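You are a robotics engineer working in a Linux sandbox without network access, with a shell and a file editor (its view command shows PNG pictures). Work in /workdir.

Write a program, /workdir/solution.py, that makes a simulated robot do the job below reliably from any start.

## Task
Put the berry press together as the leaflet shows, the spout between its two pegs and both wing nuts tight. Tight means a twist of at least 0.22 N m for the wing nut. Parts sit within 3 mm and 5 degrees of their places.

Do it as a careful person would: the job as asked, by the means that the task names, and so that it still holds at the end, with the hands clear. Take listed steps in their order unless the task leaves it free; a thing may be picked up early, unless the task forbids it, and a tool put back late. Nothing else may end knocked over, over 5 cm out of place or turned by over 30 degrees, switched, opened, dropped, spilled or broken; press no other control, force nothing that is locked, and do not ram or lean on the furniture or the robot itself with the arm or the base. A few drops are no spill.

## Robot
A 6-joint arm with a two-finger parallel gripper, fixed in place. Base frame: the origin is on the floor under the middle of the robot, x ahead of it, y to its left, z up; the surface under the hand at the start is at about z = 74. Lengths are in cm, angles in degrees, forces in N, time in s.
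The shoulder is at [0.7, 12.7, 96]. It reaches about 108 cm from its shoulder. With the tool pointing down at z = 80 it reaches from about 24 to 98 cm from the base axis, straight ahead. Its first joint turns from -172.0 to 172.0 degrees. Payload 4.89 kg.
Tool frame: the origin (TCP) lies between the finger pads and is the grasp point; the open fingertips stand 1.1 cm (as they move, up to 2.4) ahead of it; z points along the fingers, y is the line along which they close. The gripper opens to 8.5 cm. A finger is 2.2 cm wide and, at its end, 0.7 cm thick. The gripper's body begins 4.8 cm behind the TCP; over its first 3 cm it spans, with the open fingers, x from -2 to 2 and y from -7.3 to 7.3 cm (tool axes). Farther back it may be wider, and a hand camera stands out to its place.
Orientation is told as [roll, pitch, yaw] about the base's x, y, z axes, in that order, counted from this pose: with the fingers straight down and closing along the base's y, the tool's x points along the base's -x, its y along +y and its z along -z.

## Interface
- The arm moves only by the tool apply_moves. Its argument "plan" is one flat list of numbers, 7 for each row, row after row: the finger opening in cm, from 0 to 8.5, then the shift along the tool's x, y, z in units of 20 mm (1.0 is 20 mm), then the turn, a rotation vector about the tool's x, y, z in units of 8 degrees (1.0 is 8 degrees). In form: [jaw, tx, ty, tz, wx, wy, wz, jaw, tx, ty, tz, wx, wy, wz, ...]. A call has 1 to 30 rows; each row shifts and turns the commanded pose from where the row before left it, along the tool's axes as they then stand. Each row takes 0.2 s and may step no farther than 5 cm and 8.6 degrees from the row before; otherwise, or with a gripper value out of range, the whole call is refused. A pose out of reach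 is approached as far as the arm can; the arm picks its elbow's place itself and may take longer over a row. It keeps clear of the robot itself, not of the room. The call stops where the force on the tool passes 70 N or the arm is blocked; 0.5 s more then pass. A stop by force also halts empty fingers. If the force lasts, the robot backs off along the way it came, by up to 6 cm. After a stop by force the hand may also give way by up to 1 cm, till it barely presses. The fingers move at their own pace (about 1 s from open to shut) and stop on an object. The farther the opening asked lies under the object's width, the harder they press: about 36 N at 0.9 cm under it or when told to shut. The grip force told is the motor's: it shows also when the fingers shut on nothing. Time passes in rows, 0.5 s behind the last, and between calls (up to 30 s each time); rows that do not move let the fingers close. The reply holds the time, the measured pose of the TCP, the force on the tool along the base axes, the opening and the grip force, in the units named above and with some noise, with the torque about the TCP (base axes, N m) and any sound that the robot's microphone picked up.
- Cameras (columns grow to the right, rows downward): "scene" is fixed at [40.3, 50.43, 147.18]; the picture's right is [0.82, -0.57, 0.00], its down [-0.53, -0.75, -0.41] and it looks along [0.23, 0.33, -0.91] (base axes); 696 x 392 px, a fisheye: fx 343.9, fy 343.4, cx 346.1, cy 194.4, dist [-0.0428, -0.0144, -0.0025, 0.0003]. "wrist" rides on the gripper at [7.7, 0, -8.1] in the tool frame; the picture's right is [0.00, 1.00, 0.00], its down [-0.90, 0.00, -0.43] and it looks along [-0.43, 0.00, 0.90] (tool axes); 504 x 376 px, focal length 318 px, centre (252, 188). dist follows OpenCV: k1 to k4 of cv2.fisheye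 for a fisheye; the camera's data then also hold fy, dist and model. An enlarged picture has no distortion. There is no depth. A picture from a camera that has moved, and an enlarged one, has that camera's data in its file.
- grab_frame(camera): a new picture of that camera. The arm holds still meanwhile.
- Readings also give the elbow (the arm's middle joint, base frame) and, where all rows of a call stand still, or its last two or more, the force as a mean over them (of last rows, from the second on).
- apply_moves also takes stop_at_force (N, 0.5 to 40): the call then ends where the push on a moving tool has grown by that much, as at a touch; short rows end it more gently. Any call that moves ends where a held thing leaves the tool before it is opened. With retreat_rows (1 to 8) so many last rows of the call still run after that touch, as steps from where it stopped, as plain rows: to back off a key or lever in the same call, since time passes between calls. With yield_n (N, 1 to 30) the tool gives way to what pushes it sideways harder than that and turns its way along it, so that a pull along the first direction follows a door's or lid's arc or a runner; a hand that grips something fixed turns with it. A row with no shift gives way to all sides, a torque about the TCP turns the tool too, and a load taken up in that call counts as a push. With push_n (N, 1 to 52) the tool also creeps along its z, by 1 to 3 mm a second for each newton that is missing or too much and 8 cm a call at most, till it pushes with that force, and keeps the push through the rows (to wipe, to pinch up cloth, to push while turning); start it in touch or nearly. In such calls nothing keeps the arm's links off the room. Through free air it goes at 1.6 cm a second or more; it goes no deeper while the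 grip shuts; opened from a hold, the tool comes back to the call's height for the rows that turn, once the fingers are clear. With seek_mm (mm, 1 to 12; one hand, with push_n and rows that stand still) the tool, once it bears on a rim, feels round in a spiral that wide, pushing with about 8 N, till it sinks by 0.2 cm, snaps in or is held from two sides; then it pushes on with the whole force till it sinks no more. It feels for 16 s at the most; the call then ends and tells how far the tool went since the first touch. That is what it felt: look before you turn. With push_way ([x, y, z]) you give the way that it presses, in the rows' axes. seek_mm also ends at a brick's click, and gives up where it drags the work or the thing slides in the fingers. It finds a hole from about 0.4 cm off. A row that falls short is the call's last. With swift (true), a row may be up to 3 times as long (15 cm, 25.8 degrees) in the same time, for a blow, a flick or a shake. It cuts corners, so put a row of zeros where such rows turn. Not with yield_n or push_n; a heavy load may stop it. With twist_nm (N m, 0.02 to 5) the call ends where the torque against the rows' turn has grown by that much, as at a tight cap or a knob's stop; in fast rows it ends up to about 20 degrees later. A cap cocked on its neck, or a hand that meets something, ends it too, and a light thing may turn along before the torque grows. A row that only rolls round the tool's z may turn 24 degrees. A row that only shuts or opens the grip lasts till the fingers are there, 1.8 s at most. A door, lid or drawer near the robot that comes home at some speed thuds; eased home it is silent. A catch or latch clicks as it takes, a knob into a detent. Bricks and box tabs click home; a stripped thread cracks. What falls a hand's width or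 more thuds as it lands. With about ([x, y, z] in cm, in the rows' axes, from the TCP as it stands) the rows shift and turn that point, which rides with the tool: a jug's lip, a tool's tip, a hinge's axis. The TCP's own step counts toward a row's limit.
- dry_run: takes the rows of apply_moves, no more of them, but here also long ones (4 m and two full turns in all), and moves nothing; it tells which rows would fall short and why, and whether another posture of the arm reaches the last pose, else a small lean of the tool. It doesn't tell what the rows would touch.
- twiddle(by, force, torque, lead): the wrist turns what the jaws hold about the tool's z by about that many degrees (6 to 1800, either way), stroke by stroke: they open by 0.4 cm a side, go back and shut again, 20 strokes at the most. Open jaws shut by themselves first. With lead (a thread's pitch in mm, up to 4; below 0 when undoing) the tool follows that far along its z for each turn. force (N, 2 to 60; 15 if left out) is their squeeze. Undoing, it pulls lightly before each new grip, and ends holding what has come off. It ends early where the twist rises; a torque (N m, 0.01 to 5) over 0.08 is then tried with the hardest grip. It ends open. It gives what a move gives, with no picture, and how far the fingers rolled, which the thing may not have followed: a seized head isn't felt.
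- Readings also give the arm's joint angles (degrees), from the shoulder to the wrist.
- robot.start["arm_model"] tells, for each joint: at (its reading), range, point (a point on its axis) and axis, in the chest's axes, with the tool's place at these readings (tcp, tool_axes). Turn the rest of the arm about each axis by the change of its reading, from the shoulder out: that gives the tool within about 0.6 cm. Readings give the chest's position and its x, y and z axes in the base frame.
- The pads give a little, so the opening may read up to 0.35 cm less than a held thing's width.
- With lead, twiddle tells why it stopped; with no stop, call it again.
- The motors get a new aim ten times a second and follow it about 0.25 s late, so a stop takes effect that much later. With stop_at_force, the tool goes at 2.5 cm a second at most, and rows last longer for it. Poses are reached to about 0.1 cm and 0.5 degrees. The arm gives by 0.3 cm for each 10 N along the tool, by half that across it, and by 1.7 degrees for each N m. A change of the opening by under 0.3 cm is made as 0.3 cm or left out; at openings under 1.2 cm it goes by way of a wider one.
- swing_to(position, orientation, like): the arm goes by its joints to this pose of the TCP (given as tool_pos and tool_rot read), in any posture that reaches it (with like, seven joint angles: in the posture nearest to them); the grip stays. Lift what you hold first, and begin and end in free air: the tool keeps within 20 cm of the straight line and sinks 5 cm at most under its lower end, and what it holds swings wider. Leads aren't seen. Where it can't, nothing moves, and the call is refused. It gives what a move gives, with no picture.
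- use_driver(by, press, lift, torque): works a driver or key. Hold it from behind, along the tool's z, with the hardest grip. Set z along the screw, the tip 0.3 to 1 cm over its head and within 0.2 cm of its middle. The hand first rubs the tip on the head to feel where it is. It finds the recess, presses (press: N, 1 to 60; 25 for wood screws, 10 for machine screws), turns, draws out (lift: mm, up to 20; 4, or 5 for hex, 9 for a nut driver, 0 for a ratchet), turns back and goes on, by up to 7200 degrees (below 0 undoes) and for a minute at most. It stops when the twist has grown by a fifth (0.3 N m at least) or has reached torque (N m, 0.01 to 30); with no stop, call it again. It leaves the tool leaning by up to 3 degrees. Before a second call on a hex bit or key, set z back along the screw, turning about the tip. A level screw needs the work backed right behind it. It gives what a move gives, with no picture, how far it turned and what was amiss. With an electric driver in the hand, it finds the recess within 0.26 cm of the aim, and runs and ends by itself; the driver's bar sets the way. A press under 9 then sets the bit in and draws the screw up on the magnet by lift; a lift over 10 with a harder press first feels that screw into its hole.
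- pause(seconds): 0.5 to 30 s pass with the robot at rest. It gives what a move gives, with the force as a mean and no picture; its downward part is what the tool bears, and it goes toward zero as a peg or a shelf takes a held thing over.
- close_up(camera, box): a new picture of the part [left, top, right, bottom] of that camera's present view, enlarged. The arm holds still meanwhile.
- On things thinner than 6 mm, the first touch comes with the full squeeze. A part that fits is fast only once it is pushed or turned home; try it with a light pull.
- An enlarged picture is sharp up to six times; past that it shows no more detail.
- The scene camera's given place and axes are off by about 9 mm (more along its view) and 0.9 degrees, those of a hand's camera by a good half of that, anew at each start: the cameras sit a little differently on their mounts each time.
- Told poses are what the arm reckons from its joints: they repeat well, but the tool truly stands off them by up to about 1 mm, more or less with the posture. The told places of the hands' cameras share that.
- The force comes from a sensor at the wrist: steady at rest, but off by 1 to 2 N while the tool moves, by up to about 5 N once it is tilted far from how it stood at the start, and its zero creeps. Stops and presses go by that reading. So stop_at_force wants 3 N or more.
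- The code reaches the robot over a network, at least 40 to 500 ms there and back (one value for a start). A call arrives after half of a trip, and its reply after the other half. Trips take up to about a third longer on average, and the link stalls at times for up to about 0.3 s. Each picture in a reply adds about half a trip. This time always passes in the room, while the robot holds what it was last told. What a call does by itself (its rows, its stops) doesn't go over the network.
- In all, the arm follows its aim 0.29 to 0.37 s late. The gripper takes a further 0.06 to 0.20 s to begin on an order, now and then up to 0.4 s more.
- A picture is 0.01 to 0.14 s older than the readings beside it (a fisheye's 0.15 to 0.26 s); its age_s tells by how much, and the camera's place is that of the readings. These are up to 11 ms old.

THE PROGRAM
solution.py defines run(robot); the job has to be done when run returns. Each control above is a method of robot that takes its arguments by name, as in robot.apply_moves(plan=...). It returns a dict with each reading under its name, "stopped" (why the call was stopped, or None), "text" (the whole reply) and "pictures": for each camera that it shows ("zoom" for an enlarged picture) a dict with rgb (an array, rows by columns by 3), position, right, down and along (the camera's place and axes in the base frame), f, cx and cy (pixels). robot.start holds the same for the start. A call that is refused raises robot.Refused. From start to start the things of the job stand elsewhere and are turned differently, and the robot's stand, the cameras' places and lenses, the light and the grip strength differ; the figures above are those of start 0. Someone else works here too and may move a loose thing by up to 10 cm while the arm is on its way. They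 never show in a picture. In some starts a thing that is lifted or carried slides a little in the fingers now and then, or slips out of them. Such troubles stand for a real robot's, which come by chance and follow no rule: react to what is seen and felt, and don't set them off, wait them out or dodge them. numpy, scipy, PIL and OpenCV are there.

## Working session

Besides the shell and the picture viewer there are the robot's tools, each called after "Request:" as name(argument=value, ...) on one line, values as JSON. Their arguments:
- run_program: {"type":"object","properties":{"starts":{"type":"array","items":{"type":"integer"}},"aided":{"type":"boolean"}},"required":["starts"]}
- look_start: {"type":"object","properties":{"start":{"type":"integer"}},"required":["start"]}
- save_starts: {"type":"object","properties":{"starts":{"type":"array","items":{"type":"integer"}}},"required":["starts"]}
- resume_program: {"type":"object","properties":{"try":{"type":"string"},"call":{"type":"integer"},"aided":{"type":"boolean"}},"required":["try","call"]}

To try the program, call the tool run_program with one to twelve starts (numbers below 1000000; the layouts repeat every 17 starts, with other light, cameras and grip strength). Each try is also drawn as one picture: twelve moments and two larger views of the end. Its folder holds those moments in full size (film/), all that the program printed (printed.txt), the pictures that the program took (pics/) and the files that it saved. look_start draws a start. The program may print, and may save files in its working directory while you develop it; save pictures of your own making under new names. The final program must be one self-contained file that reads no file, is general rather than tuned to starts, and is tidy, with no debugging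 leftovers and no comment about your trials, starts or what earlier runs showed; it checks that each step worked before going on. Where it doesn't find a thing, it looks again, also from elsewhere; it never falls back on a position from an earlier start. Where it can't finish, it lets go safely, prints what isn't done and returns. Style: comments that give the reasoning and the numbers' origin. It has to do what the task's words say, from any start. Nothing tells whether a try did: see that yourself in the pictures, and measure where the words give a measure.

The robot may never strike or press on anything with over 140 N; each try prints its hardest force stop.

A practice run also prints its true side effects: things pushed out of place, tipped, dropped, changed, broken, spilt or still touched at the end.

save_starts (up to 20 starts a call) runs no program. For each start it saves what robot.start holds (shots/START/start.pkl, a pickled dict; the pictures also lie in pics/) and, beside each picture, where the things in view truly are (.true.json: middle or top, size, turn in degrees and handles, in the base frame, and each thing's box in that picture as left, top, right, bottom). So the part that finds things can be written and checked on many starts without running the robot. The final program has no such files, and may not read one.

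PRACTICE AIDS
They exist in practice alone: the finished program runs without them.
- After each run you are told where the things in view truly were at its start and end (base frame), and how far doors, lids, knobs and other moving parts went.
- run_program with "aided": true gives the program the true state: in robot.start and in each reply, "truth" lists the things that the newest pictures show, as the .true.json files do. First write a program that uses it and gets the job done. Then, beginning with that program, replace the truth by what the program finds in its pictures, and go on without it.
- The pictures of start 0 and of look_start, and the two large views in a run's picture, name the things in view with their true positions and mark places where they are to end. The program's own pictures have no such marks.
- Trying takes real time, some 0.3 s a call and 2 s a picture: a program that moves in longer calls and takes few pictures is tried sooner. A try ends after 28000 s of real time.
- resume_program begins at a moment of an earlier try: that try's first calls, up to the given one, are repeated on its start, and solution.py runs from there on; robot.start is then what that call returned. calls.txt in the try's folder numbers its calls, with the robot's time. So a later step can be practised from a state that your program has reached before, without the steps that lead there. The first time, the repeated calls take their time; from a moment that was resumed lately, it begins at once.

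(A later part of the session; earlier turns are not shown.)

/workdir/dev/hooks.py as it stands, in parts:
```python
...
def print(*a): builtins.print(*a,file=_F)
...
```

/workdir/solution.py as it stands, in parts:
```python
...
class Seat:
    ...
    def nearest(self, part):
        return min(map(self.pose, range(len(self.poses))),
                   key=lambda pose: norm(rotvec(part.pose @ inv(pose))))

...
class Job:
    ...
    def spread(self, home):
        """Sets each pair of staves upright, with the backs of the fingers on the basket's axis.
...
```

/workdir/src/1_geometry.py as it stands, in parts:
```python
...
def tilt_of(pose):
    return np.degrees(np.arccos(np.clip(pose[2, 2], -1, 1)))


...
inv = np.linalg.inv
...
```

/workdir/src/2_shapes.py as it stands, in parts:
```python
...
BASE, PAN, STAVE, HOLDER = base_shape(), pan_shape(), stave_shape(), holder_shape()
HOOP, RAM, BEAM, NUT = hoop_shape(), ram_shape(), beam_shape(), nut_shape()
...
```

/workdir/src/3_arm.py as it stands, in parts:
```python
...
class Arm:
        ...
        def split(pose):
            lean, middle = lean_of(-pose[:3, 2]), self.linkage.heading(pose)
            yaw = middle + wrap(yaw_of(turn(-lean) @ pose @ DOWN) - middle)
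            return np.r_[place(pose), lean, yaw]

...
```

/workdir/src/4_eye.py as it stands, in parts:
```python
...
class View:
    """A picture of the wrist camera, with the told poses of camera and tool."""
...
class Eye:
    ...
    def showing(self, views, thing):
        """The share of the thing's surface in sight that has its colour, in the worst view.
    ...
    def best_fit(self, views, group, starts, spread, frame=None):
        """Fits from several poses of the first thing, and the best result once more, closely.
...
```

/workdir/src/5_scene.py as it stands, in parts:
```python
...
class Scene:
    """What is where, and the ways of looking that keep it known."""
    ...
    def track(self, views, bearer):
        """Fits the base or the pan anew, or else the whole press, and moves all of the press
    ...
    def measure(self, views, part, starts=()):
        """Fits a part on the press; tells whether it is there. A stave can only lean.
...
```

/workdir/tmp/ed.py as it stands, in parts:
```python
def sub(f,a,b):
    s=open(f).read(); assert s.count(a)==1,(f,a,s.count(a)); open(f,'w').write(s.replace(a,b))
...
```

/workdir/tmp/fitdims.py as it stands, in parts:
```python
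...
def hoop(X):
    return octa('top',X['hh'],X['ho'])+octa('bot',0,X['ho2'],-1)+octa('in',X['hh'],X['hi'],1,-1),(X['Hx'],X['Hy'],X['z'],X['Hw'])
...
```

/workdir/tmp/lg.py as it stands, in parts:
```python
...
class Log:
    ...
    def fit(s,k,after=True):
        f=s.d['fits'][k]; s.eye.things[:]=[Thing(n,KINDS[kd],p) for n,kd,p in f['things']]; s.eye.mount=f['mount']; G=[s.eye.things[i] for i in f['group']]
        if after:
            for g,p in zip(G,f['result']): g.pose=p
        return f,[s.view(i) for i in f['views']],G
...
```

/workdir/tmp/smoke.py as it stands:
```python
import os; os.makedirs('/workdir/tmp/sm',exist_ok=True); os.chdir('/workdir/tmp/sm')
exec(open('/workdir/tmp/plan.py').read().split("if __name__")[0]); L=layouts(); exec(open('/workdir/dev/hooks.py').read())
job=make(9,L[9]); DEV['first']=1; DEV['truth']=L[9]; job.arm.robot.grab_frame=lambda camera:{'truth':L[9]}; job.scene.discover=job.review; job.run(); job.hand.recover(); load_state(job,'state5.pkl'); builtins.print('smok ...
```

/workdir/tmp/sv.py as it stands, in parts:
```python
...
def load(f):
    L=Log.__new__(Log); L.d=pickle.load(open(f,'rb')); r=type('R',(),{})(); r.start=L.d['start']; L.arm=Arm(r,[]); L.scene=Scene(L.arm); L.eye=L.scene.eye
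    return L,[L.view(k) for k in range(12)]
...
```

```bash
cd /workdir && grep -E "TRUE|SP |press_down|spread|fit.* hoop|PUSHED|Setback|>" runs/096_start318/dev.txt | sed -E 's/^\[[^]]*\]//' | tr -s ' ' | cut -c1-330; grep "fit.* stave" runs/096_start318/dev.txt | sed -E 's/.* t([0-9.]+\/[0-9]+)\)/\1/' | tr '\n' ' '
```

```text
 TRUE hoop(-0.00,0.08,0.10 w-0 t0) pan(0.10,-0.02,0.03 w-0 t0) s0(-0.00,-0.02,0.1 t0) s135(-0.05,0.01,0.1 t0) s180(0.00,0.11,0.1 t1) s225(-0.03,0.01,0.1 t0) s270(0.02,-0.01,0.1 t0) s315(0.04,0.05,0.1 t0) s45(0.08,-0.01,0.1 t0) s90(-0.02,-0.10,0.1 t0)
 fit2 hoop 0.87 by [ 0.16 -0.03 0.04] [ 0.1 0.1 -0.2] err(0.06,0.01,0.01 w-0.3 t0.1/0)
 spread
 SP 8.23 0.0 [0.3, 0.3, -1.5] [-1.000e-02 -1.000e-02 1.406e+01] -180
 SP 8.23 0.1 [0.3, -0.2, -1.4] [-1.000e-02 -1.200e-01 1.417e+01] 135
 SP 8.32 0.0 [0.6, 0.1, -1.4] [-0.06 -0.06 14.13] 91
 SP 8.32 0.2 [0.2, -0.1, -1.3] [-0. -0.07 14.16] 46
 SP 8.29 0.1 [0.7, 0.0, -1.1] [-0.03 -0.07 14.14] 90
 SP 8.23 0.1 [0.7, -0.2, -1.8] [-0.03 -0.03 14.09] 135
 SP 8.29 0.2 [0.6, -0.1, -0.2] [-0.06 -0.17 14.14] -180
 TRUE hoop(-0.01,0.09,0.11 w-0 t0) pan(0.09,-0.01,0.04 w-0 t0) s0(0.09,-0.01,0.1 t0) s135(-0.04,0.02,0.1 t0) s180(0.01,0.11,0.1 t1) s225(-0.03,-0.00,0.1 t0) s270(0.01,-0.01,0.1 t0) s315(0.03,0.05,0.1 t0) s45(0.08,-0.00,0.1 t0) s90(-0.01,-0.09,0.1 t0)
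 fit13 hoop 0.88 by [ 0.17 -0.04 0.04] [ 0.2 0.4 -0.7] err(0.04,-0.03,0.03 w-0.4 t0.2/0)
 press_down 88.3724352286024
 spread
 SP 8.29 0.0 [0.5, -0.3, -0.3] [-0.03 -0.07 14.16] -180
 SP 8.32 0.1 [0.0, 0.0, -1.4] [-0.06 -0.08 14.15] 135
 SP 8.32 0.1 [0.4, -0.4, -1.6] [-0.07 0.03 14.08] 91
 SP 8.32 0.1 [0.6, -0.5, -1.6] [ 1.000e-02 -8.000e-02 1.423e+01] 45
 SP 8.37 0.1 [0.6, 0.0, -1.4] [-0.05 -0.06 14.18] 90
 SP 8.32 0.0 [0.8, -0.2, -1.4] [1.000e-02 5.000e-02 1.409e+01] 135
 SP 8.29 0.0 [0.0, 0.0, -1.1] [-1.000e-02 -3.000e-02 1.417e+01] -180
 TRUE hoop(0.00,0.09,0.10 w-1 t0) pan(0.10,-0.01,0.03 w-0 t0) s0(0.10,-0.01,0.1 t0) s135(-0.05,0.00,0.1 t0) s180(-0.00,0.11,0.1 t1) s225(-0.04,0.00,0.1 t0) s270(0.01,-0.00,0.1 t0) s315(0.03,0.06,0.1 t0) s45(-0.05,-0.01,0.1 t0) s90(-0.01,-0.10,0.1 t0)
 fit24 hoop 0.88 by [ 0.15 -0.07 0.03] [ 0.5 0.4 -0.8] err(0.01,-0.03,0.04 w0.5 t0.2/0)
 TRUE hoop(0.00,0.09,0.10 w-1 t0) pan(0.10,-0.01,0.03 w-0 t0) s0(0.10,-0.01,0.1 t0) s135(-0.05,0.00,0.1 t0) s180(-0.00,0.11,0.1 t1) s225(-0.04,0.00,0.1 t0) s270(0.01,-0.00,0.1 t0) s315(0.03,0.06,0.1 t0) s45(-0.05,-0.01,0.1 t0) s90(-0.01,-0.10,0.1 t0)
0.4/0 1.2/1 0.3/0 0.7/0 1.6/0 0.2/0 0.3/0 0.1/0 0.5/0 1.1/1 0.3/0 0.8/0 0.5/0 0.4/0 0.4/0 0.2/0 0.5/0 1.1/1 0.3/0 0.7/0 0.5/0 0.4/0 0.3/0 0.1/0 
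```

```bash
cd /workdir/tmp && cat > h318.py <<'E'
from lg import *
import json
L=Log('096_start318'); f,V,G=L.fit(2); T=L.eye.things; eye=L.eye
def V(n):
    b=f"/workdir/runs/093_start318/pics/{n}"; j=json.load(open(b[:-4]+'.json')); 
    return j,cv2.imread(b)[...,::-1]
import os
N=sorted((n for n in os.listdir('/workdir/runs/093_start318/pics') if n.endswith('zoom.png')),key=lambda n:int(n.split('_')[0]))
N=[n for n in N if 395<int(n.split('_')[0])<800]; print(N[:9],V(N[0])[0])
v0=L.view(1); rel=inv(v0.told)@v0.tool
def view(n):
    j,im=V(n); v=View(dict(j,rgb=im),np.eye(4),8.5); return View(dict(j,rgb=im),v.told@rel,8.5)
num=lambda n:int(n.split('_')[0])
sets=[N[i:i+3] for i in range(len(N)-2) if num(N[i+2])-num(N[i])<9 and num(N[i+1])-num(N[i])>1]
sc=Scene(L.arm); sc.eye=eye; sc.base=[t for t in T if t.shape is BASE][0]; sc.press=[sc.base]+[t for t in T if t.shape in(PAN,STAVE,HOOP)]
for s in sets:
    W=[view(n) for n in s]; sc.track(W,sc.base); sc.measure(W,G[0]); out=[]
    for st in T:
        if st.shape is STAVE:
            b=st.pose; e=eye.best_fit(W,[st],[b],(0.15,0.1,0.05,5,1,1),b); c=eye.showing(W,st); t=tilt_of(st.pose)
            if not(e>.5 and c>.15): st.pose=b
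            out.append(f'{e:.2f}/{c:.2f}/{t:.1f}'+('' if st.pose is not b else f'!{tilt_of(b):.1f}'))
    print(s[0][:4],*out)
E
OMP_NUM_THREADS=1 python3 h318.py
```

```text
['440_zoom.png', '443_zoom.png', '446_zoom.png', '502_zoom.png', '505_zoom.png', '508_zoom.png', '566_zoom.png', '570_zoom.png', '573_zoom.png'] {'position': [57.88, -0.82, 113.6], 'right': [0.8832, 0.469, 0.0027], 'down': [0.3559, -0.6739, 0.6475], 'along': [0.3055, -0.571, -0.762], 'f': 565.6, 'cx': 245.8, 'cy': 317.1, 'age_s': 0.028}
440_ 0.95/0.27/0.4 0.89/0.79/1.1 0.89/0.88/0.4 0.86/0.87/0.5 0.84/0.97/0.6 0.51/0.65/0.7 0.93/0.67/0.3 0.78/0.42/0.3
502_ 0.92/0.38/0.5 0.89/0.61/1.1 0.89/0.88/0.4 0.90/0.92/0.3 0.78/0.98/0.6 0.50/0.59/0.9 0.90/0.69/0.3 0.84/0.46/0.6
566_ 0.95/0.36/0.6 0.88/0.70/1.0 0.91/0.87/0.4 0.85/0.92/0.5 0.83/0.97/0.5 0.51/0.68/0.5 0.90/0.73/0.3 0.79/0.38/0.2
628_ 0.95/0.45/0.4 0.90/0.74/1.3 0.90/0.85/0.4 0.86/0.91/0.4 0.84/0.96/0.6 0.53/0.66/0.6 0.87/0.66/0.2 0.70/0.44/0.1
689_ 0.94/0.32/0.3 0.92/0.72/1.3 0.90/0.88/0.4 0.85/0.86/0.5 0.81/0.94/0.5 0.50/0.62/0.5 0.89/0.71/0.1 0.77/0.39/0.2
748_ 0.94/0.38/0.5 0.63/0.73/0.2 0.88/0.89/0.3 0.86/0.92/0.7 0.81/0.96/0.3 0.60/0.64/0.2 0.90/0.67/0.3 0.85/0.41/0.9
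```

```bash
cd /workdir && ls && cat build.sh && wc -l src/*.py && grep -n "def " src/6_job.py
```

```text
__pycache__
bak
build.sh
dev
dr.sh
ex.sh
hs.sh
hx.sh
lib0.py
lib1.py
lib2.py
ns.sh
ov.sh
pics
ps.sh
res.sh
runs
sb.sh
shots
solution.py
src
start0
tmp
xo.sh
#!/bin/bash
# ./build.sh [extra files...] : concatenates the sources (and development extras) into solution.py
cd /workdir; cat src/[0-9]_*.py "$@" > solution.py
   114 src/1_geometry.py
   258 src/2_shapes.py
   319 src/3_arm.py
   436 src/4_eye.py
   327 src/5_scene.py
   757 src/6_job.py
  2211 total
26:    def __init__(self, tip, yaw, lean, width, before, after, cost=0.0, cant=np.eye(4)):
37:def leans(most):
83:def rescue_grips(part):
124:    def __init__(self, bearer, poses, entry, force, slack=0.5, brushed=(), play=0.0, ledges=()):
128:    def pose(self, index=0, height=0.0):
131:    def nearest(self, part):
135:    def miss(self, part):
140:    def holds(self, part):
153:    def __init__(self, scene):
158:    def ease(self, poses, obstacles, opening):
163:    def roomiest(self, options, skip, opening):
171:    def choose(self, part, seat, grips):
189:    def take(self, part, grip):
219:    def convey(self, goal):
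229:        def free(pose):
239:    def round_the_rods(self, goal):
252:    def aim_at(self, seat, index, slide=2.5):
273:    def gauge(self, seat, hold):
288:    def put(self, seat, index):
315:    def release(self):
325:    def free_spots(self, part):
347:    def make_handy(self, part, seat):
364:    def nudge(self, part):
370:        def gain(way):
398:    def park(self):
408:    def withdraw(self):
417:    def recover(self):
427:    def bring(self, part, seat):
452:    def __init__(self, robot):
458:    def one(self, shape):
461:    def install(self, part, seat):
473:    def in_place(self, part, views):
476:    def fit_pan(self):
480:    def fit_stave(self, angle):
491:    def count_staves(self):
499:    def on_axis(self, height, step):
504:    def fit_hoop(self):
513:    def seat_hoop(self, hoop, seat):
545:    def push_pan_back(self, allowed):
566:    def press_down(self, point, height, skip):
580:    def spread(self, home):
591:    def work_in_basket(self, rounds, idle, busy):
608:    def fit_ram(self):
622:    def fit_beam(self):
627:    def nut_seat(self, k, height):
631:    def fit_nut(self, k):
645:    def nut_height(self, nut):
655:    def screw(self, nut, angle):
659:        def grasp(yaw):                       # the fingertips stay 0.5 cm clear of the beam
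686:    def stroke(self, angle, gently):
700:    def tighten(self):
711:    def review(self):
722:    def steps(self):
733:    def persist(self, step, *arguments):
745:    def run(self):
756:def run(robot):
```

```bash
cd /workdir && awk '/def seat_hoop/,/def seat_ram/' src/6_job.py | head -150
```

```text
    def seat_hoop(self, hoop, seat):
        """The hoop binds on one stave before it is home. Let go, it tips away from that stave
        and takes it along; and staves that lean in stay so under its weight."""
        scene, staves = self.scene, self.scene.all_of(STAVE)
        for attempt in range(7):
            views = scene.inspect([hoop])
            if scene.measure(views, seat.bearer) and self.push_pan_back(0.1 + 0.03 * attempt):
                continue
            seat.poses = self.on_axis(POCKET_FLOOR + HOOP_SEAT, 45)
            home = seat.nearest(hoop)
            tipped = [home @ shift(along(a) * -0.8 + UP * 0.45) @ turn(along(a - 90) * 5)
                      for a in range(0, 360, 45)]
            if not scene.measure(views, hoop, [home] + tipped):
                scene.forget(hoop)
                raise Setback('the hoop is not on the staves')
            for stave in staves:
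                scene.measure(views, stave)
            top = [along(a) * 6.0 + UP * 2.3 for a in range(0, 360, 45)]
            here, there = moved(hoop.pose, top), moved(home, top)
            high, off = (here - there)[:, 2].argmax(), (here - there).mean(0) * [1, 1, 0]
            leaning = max(tilt_of(stave.pose) for stave in staves)
            if here[high, 2] > there[high, 2] + 0.25:
                self.press_down(here[high], there[high, 2], [hoop] + staves)
            elif max(norm(off), leaning / 10) < 0.15 + 0.02 * attempt:     # 0.1 cm for a degree
                return
            elif attempt and norm(off) > 0.15:    # it springs back unless it is pressed anew
                ahead = (here @ off).argmax()
                self.press_down(here[ahead], there[ahead, 2], [hoop] + staves)
            hoop.pose = home
            self.spread(home)
        raise Setback('the hoop does not settle on the staves')

    def push_pan_back(self, allowed):
        """Towards its spout the pegs give the pan nearly 3 mm of play, and the hoop's push can
        take it there. The shut fingertips, 1.1 cm from middle to edge, then push the spout's end
        back to its place. Tells whether they did."""
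        arm, base, pan = self.arm, self.scene.base, self.one(PAN)
        if place(inv(base.pose) @ pan.pose)[1] > -allowed:
            return False
        ends = moved(base.pose, [[0, -SPOUT_END - off, PLATE_TOP + 0.6] for off in (1, 0)])
        options = [[tool_pose(*end, yaw_of(base.pose) + 90, lean) @ shift([1.1, 0, -fingertip(0)])
                    for end in ends] for lean in (0, 15)]
        with suppress(NoWay):                 # the pan is within its 3 mm as it is
            beside, home = self.hand.roomiest(options, [pan], 0)
            arm.travel(shift(UP * 14) @ beside)
            arm.grip(0.0)
            arm.travel(beside, 2.0)
            arm.touch(home, 25, 0.15)
            arm.settle(home)
            arm.move(beside, 1.0)
            return True
        return False

    def press_down(self, point, height, skip):
        """Presses a point of a part down to that height with the shut fingertips. The arm gives,
        so an aim that lies 1.5 cm deeper makes a push of about 25 N."""
        arm = self.arm
        above, below = self.hand.roomiest(
            [[tool_pose(*point[:2], z, yaw, lean) @ shift(-UP * fingertip(0))
              for z in (point[2] + 1, height - 1.5)]
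             for lean in (0, 6, -6, 12, -12) for yaw in range(0, 360, 30)], skip, 0)
        arm.travel(shift(UP * 7) @ above)
        arm.grip(0.0)
        arm.settle(above)
        arm.follow(arm.line(above, below, 0.15, 2.0) + [below] * 4, stop_at_force=30)
        arm.rise(5.0, 1.5)

    def spread(self, home):
        """Sets each pair of staves upright, with the backs of the fingers on the basket's axis.

        Opened by 8.35 cm they span a little more than the 10.4 cm between two upright staves.
        They go round and back again, since the hoop drags some along as it finds the middle.
        """
        middle, turning = moved(home, UP * 2.1), (0, 45, 90, 135, 90, 45, 0)
        rounds = [[tool_pose(*middle, yaw_of(home) + first - angle) for angle in turning]
                  for first in range(0, 360, 45)]
        self.work_in_basket(rounds, 5.0, 8.35)

    def work_in_basket(self, rounds, idle, busy):
        """Lowers the fingers into the basket at the idle opening. At each pose of the handiest
        of the rounds, they go to the busy opening and back."""
        arm, inner = self.arm, [part for part in self.scene.press if part is not self.scene.base]
        poses = self.hand.roomiest(rounds, inner, max(idle, busy))
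        arm.travel(shift(UP * 5) @ poses[0])
        arm.grip(idle)
        if arm.touch(poses[0], 6, 0.5):
            raise Setback('the fingers met something in the basket')
        for pose in poses:
            arm.settle(pose)
            try:
                arm.grip(busy)
            finally:
                arm.grip(idle)
        arm.rise(5.0, 1.5)

    def fit_ram(self):
        """The ram has 0.3 cm of play in the basket. Where it has come to stand well aside, the
        fingers shut on its stem once more, and so push it to the middle."""
        ram, seat = self.one(RAM), Seat(self.one(PAN), self.on_axis(RAM_SEAT, 30), 9.5, 6, play=0.7)
        for attempt in range(4):
            self.install(ram, seat)
            miss = seat.miss(ram)
            if max(norm(miss[:2]), tilt_of(ram.pose) / 20) < 0.14 + 0.03 * attempt:
                return
            stem = moved(seat.pose(), UP * (RAM_HEIGHT - 1.2))
            self.work_in_basket([[tool_pose(*stem, bearing(miss) + side)] for side in (90, -90)],
                                5.0, 0.0)
        raise Setback('the ram does not stand in the middle')

    def fit_beam(self):
        """Its two holes go over the rods, and it comes to rest on the ram."""
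        poses = [flat(0, 0, BEAM_SEAT, yaw) for yaw in (0, 180)]
        self.install(self.one(BEAM), Seat(self.scene.base, poses, ROD_TOP - BEAM_SEAT, 6))

    def nut_seat(self, k, height):
        poses = [flat((ROD_X, -ROD_X)[k], 0, height, yaw) for yaw in range(0, 360, 20)]
        return Seat(self.scene.base, poses, ROD_TOP - height, 5, 1.0, [self.scene.base], 0.35)

    def fit_nut(self, k):
        """Sets a nut on its rod and runs it down to the beam. It isn't tightened yet: the beam
        rocks on the ram, so one nut alone would only tip it."""
        nut, seat = self.scene.all_of(NUT)[k], self.nut_seat(k, BEAM_SEAT + BEAM_HEIGHT)
        self.seats[nut] = seat
        self.hand.bring(nut, self.nut_seat(k, THREAD_START))
        tight = False                         # the second nut meets the beam as the first left it
        for _ in range(3):
            height = self.nut_height(nut)
            if height < (0.25 if tight else 0.1):
                return
            tight = self.screw(nut, height / PITCH * 360)
        raise Setback('a wing nut does not go down its rod')

    def nut_height(self, nut):
        """Looks at a nut on its rod; tells how far it is over its place."""
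        scene, views = self.scene, self.scene.inspect([nut], 24)
        if not scene.measure(views, nut, [nut.pose @ t for t in turns(180, 15)]):
            scene.forget(nut)
            raise Setback('a wing nut is not on its rod')
        seat = self.seats[nut].pose()
        nut.pose = flat(*place(seat)[:2], nut.pose[2, 3], yaw_of(nut.pose))
        return nut.pose[2, 3] - seat[2, 3]

    def screw(self, nut, angle):
        """Turns a nut clockwise by up to the angle, in half turns. Tells whether it is tight."""
        arm, beam_top = self.arm, self.seats[nut].pose()[2, 3]

        def grasp(yaw):                       # the fingertips stay 0.5 cm clear of the beam
            return tool_pose(*place(nut.pose)[:2], max(nut.pose[2, 3] + 2.8, beam_top + 2.95), yaw)

        wound_back = arm.linkage.heading(grasp(0)) + 75     # leaves the last joint half a turn
```

```bash
cd /workdir && sed -n 118,152p src/6_job.py && sed -n 448,512p src/6_job.py && sed -n 655,760p src/6_job.py && awk '/def measure/,/def forget/' src/5_scene.py | head -80
```

```text
    a stop, and slack how much higher than its seat it may stop. The fingers may come close to
    the things in brushed. A seat with play takes a part that is that far aside and only partly
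    home, to be brought home in another way. ledges are poses of the part on a flat place
    near the seat, where its foot can be felt for.
    """

    def __init__(self, bearer, poses, entry, force, slack=0.5, brushed=(), play=0.0, ledges=()):
        self.bearer, self.poses, self.entry, self.ledges = bearer, poses, entry, ledges
        self.force, self.slack, self.brushed, self.play = force, slack, list(brushed), play

    def pose(self, index=0, height=0.0):
        return shift(UP * height) @ self.bearer.pose @ self.poses[index]

    def nearest(self, part):
        return min(map(self.pose, range(len(self.poses))),
                   key=lambda pose: norm(rotvec(part.pose @ inv(pose))))

    def miss(self, part):
        """The step from its place to the part's middle."""
        middle = part.middle()
        return middle - moved(self.nearest(part) @ inv(part.pose), middle)

    def holds(self, part):
        miss, tilt = self.miss(part), tilt_of(part.pose)
        if self.play:
            return norm(miss[:2]) < self.play and miss[2] < self.slack and tilt < 2 * LEVEL
        return norm(miss) < NEAR and tilt < LEVEL


Choice = namedtuple('Choice', 'score grip index')


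class Hand:
    """Takes parts and puts them down."""

# The steps of the leaflet
# ---------------------------------------------------------------------------------------------

class Job:
    def __init__(self, robot):
        self.arm = Arm(robot, [])
        self.scene = Scene(self.arm)
        self.hand = Hand(self.scene)
        self.seats = {}                       # of the parts that have been given one

    def one(self, shape):
        return self.scene.all_of(shape)[0]

    def install(self, part, seat):
        """Brings a part to its seat, and sees that it is there: at a glance, or failing that
        from all sides."""
        scene = self.scene
        self.seats[part] = seat
        self.hand.bring(part, seat)
        if part.shape is STAVE and self.in_place(part, [scene.eye.zoom(part.points())]):
            return
        if not self.in_place(part, scene.inspect([part])):
            scene.forget(part)
            raise Setback(f'the {part.name} is not in its place')

    def in_place(self, part, views):
        return self.scene.measure(views, part) and self.seats[part].holds(part)

    def fit_pan(self):
        """The pegs, 1.6 cm high, let the pan down only with its spout between the close two."""
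        self.install(self.one(PAN), Seat(self.scene.base, [shift(UP * PLATE_TOP)], 1.6, 8))

    def fit_stave(self, angle):
        """Takes a stave that has gone astray, if there is one, before those in the holder."""
        scene, pan = self.scene, self.one(PAN)
        middle = along(angle) * POCKET_RADIUS + UP * POCKET_FLOOR
        seat = Seat(pan, [flat(*middle, angle + side) for side in (90, -90)], 2.3, 6, 0.75,
                    play=0.5, ledges=[flat(0, 0, RAM_SEAT, yaw) for yaw in range(0, 360, 45)])
        staves = scene.all_of(STAVE)
        there = [stave for stave in staves if stave in scene.press and norm(seat.miss(stave)) < 2]
        astray = [stave for stave in staves if stave not in scene.stock + scene.press]
        self.install((there + astray + scene.stock)[0], seat)

    def count_staves(self):
        """One stave may have upset another, so all are looked at before the hoop hides them."""
        scene = self.scene
        views = scene.inspect(scene.press[1:], 34)
        for stave in [stave for stave in scene.all_of(STAVE)
                      if stave not in scene.press or not self.in_place(stave, views)]:
            self.install(stave, self.seats[stave])

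    def on_axis(self, height, step):
        """Poses over the pan, halfway to the base's axis: the pegs give it 0.2 cm of play."""
        x, y, _ = place(inv(self.one(PAN).pose) @ self.scene.base.pose) / 2
        return [flat(x, y, height, yaw) for yaw in range(0, 360, step)]

    def fit_hoop(self):
        """The inner finger lands on a stave before the hoop is down; it sinks the rest."""
        hoop = self.one(HOOP)
        seat = Seat(self.one(PAN), self.on_axis(POCKET_FLOOR + HOOP_SEAT, 45),
                    STAVE_LENGTH - HOOP_SEAT, 10, 1.8, self.scene.all_of(STAVE), 1.2)
        self.seats[hoop] = seat
        self.hand.bring(hoop, seat)
        self.seat_hoop(hoop, seat)

    def screw(self, nut, angle):
        """Turns a nut clockwise by up to the angle, in half turns. Tells whether it is tight."""
        arm, beam_top = self.arm, self.seats[nut].pose()[2, 3]

        def grasp(yaw):                       # the fingertips stay 0.5 cm clear of the beam
            return tool_pose(*place(nut.pose)[:2], max(nut.pose[2, 3] + 2.8, beam_top + 2.95), yaw)

        wound_back = arm.linkage.heading(grasp(0)) + 75     # leaves the last joint half a turn
        yaw = wound_back + wrap(yaw_of(nut.pose) - wound_back, 180)
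        arm.travel(shift(UP * 3.5) @ grasp(yaw))
        arm.grip(6.0)                         # wider than the wings, so that it can turn back
        arm.settle(shift(UP * 2.5) @ grasp(yaw))
        if arm.touch(grasp(yaw), 6):
            raise Setback('the fingers met something over a wing nut')
        while True:
            arm.settle(grasp(yaw), 0.07)
            start = arm.roll
            room = ROLL_LIMIT - 21 - start    # a stop by torque comes up to 20 degrees late
            try:
                tight = self.stroke(min(angle, 180, room), nut.pose[2, 3] - beam_top < 0.25)
            finally:
                turned = arm.roll - start
                nut.pose = nut.pose @ flat(0, 0, -PITCH * turned / 360, -turned)
                arm.grip(6.0)
            angle, yaw = angle - turned, yaw - turned
            if tight or angle < 10:
                arm.rise(4.0, 1.5)
                return tight
            arm.twist(-180, 0, 22.5)
            yaw += 180

    def stroke(self, angle, gently):
        """Grips the nut and turns it. Where the torque rises, it goes on in small steps till
        the torque that remains at rest says that the nut is tight."""
        arm, idle = self.arm, self.arm.reading['ft_torque'][2]
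        arm.grip(0.0)
        if abs(arm.gap - HUB_WIDTH) > PADS_GIVE + 0.1:
            raise Setback('the fingers missed a wing nut')
        if arm.twist(angle, PITCH, 6 if gently else 18, twist_nm=0.3):
            while arm.roll < ROLL_LIMIT - 11:
                if abs(arm.rest()['ft_torque'][2] - idle) >= TIGHT:
                    return True
                arm.twist(7, PITCH, 3.5)
        return False

    def tighten(self):
        """The beam rocks on the ram, so the nuts get a turn each, back and forth, and stay level.
        The one that was tight first is tried once more after the other."""
        self.scene.find(self.scene.base)
        nuts, tight = self.scene.all_of(NUT), 0
        for k in range(1, 12):
            tight = tight + 1 if self.screw(nuts[k % 2], min(180 * k, 360)) else 0
            if tight == 3:
                return
        raise Setback('the wing nuts do not get tight')

    def review(self):
        """A last look at the whole press, which also takes the hand well clear of it."""
        scene = self.scene
        scene.find(scene.base)
        views = scene.inspect(scene.press[1:], 38)
        for part, seat in self.seats.items():
            seen = scene.measure(views, part)
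            distance, angle = norm(seat.miss(part)), tilt_of(part.pose)
            if seen and (distance > NEAR or angle > LEVEL):
                raise Setback(f'a {part.name} is {distance:.2f} cm and {angle:.0f} degrees off')

    def steps(self):
        """The staves that face the rods come first: they need the room beside them."""
        return ([('find the parts', self.scene.discover), ('put the pan on', self.fit_pan)]
                + [('stand the staves in', self.fit_stave, angle)
                   for angle in (0, 180, 90, 45, 135, 225, 315, 270)]
                + [('stand the staves in', self.count_staves), ('put the hoop on', self.fit_hoop),
                   ('put the ram in', self.fit_ram), ('put the beam on', self.fit_beam)]
                + [('run the wing nuts on', self.fit_nut, k) for k in (0, 1)]
                + [('tighten the wing nuts', self.tighten),
                   ('see that every part is in its place', self.review)])

    def persist(self, step, *arguments):
        """Tries a step till it works; tells whether it did."""
        for attempt in range(ATTEMPTS):
            try:
                if attempt:
                    self.hand.recover()
                step(*arguments)
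                return True
            except (Setback, self.arm.robot.Refused) as setback:
                print(f'Setback: {setback}.')
        return False

    def run(self):
        steps = self.steps()
        while steps and self.persist(*steps[0][1:]):
            steps.pop(0)
        if steps:
            self.persist(self.hand.recover)
            print('Not done: ' + ', '.join(dict.fromkeys(step[0] for step in steps)) + '.')
        else:
            print('The press is together and both wing nuts are tight.')


def run(robot):
    Job(robot).run()
    def measure(self, views, part, starts=()):
        """Fits a part on the press; tells whether it is there. A stave can only lean.

        An empty seat has edges too, which pass for up to half of the part's, or more in a single
        view. Where they leave doubt, the part's colour has to show as well.
        """
        before = part.pose
        if part.shape is STAVE:
            spread, frame = (0.15, 0.1, 0.05, 5, 1, 1), part.pose
        else:
            spread, frame = (0.5, 0.5, 0.5, 3, 3, 3), shift(part.middle())
        support = self.eye.best_fit(views, [part], [before, *starts], spread, frame)
        if len(views) == 1:
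            there = support > SURE and self.eye.showing(views, part) > 0.45
        else:
            there = support > SURE or support > 0.5 and self.eye.showing(views, part) > 0.15
        part.pose, after = before, part.pose
        if there:                             # the staves go where their pockets go
            carry([part] + [other for other in self.press
                            if part.shape is PAN and other.shape is STAVE], after)
        return there
```

```bash
cd /workdir && cat tmp/ed.py && diff -r bak/093 src | head -120; ls bak | tail -5
```

```text
def sub(f,a,b):
    s=open(f).read(); assert s.count(a)==1,(f,a,s.count(a)); open(f,'w').write(s.replace(a,b))
def cut(f,a,z,b):
    """replace from a up to (not including) z"""
    s=open(f).read(); assert s.count(a)==1,(f,a,s.count(a)); i=s.index(a); j=s.index(z,i) if z else len(s); open(f,'w').write(s[:i]+b+s[j:])
G,H,A,E,S,J=('/workdir/src/'+n+'.py' for n in '1_geometry 2_shapes 3_arm 4_eye 5_scene 6_job'.split())
diff -r bak/093/4_eye.py src/4_eye.py
38,39c38,40
<         which must count as none of them, near (0.7, 0.15). In the sun the red burns out, and
<         wood is then only more yellow than the sunlit table.
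---
>         which must count as none of them, near (0.7, 0.15). In the sun the red burns out, at a
>         level that the camera's white balance sets, and wood is then only more yellow than the
>         sunlit table.
47,49c48,50
<             glare = ramp(logs[..., 0], 5.49, 5.55)
<             sunny = b[(glare > 0) & (b < 0.15)]
<             glare *= ramp(b - (np.percentile(sunny, 70) if len(sunny) else 0), 0.05, 0.11)
---
>             burnt = ramp(logs[..., 0] - max(np.percentile(logs[..., 0], 99.8), 5.25), -0.08, -0.03)
>             sunny = b[(burnt > 0) & (b < 0.15)]
>             glare = burnt * ramp(b - (np.percentile(sunny, 70) if len(sunny) else 0), 0.05, 0.11)
50a52
>                 'burnt out': burnt,
225c227,228
<         """The share of the thing's surface in sight that has its colour, in the worst view."""
---
>         """The share of the thing's surface in sight that has its colour, in the worst view.
>         Where the picture is burnt out, the lack of that colour tells nothing."""
231a235
>             hidden |= (marks <= 0.2) & (lookup(view.colour('burnt out'), pixels)[0] > 0.5)
diff -r bak/093/5_scene.py src/5_scene.py
310,311c310,311
<         An empty seat has edges too, so the part's colour has to show as well. A single view is
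<         the easiest to mislead, and has to be clear in both.
---
>         An empty seat has edges too, which pass for up to half of the part's, or more in a single
>         view. Where they leave doubt, the part's colour has to show as well.
314d313
<         edges, colour = (0.5, 0.15) if len(views) > 1 else (SURE, 0.45)
319,320c318,322
<         there = (self.eye.best_fit(views, [part], [before, *starts], spread, frame) > edges
<                  and self.eye.showing(views, part) > colour)
---
>         support = self.eye.best_fit(views, [part], [before, *starts], spread, frame)
>         if len(views) == 1:
>             there = support > SURE and self.eye.showing(views, part) > 0.45
>         else:
>             there = support > SURE or support > 0.5 and self.eye.showing(views, part) > 0.15
Only in bak/093: solution.py
083
086
087
092
093
```

```bash
cd /workdir/tmp && python3 - <<'E'
from ed import *
sub(J,"""            hoop.pose = home
            self.spread(home)
""","""            hoop.pose = home
            self.spread(home)
            for stave in staves:              # the lean that was seen before no longer holds
                stave.pose = self.seats[stave].nearest(stave)
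""")
E
cd /workdir && ./build.sh dev/hooks.py && OMP_NUM_THREADS=1 timeout 400 python3 tmp/smoke.py 2>&1 | tail -5; awk 'length>100' src/*.py; ./build.sh && python3 -c "import solution; print('ok')" && mkdir -p bak/097 && cp src/*.py solution.py bak/097/ && grep -n -i -E "truth|debug|open\(|pickle|start [0-9]|trial" solution.py | head; wc -l solution.py
```

```text
smoke ok 5448
ok
2213 solution.py
```

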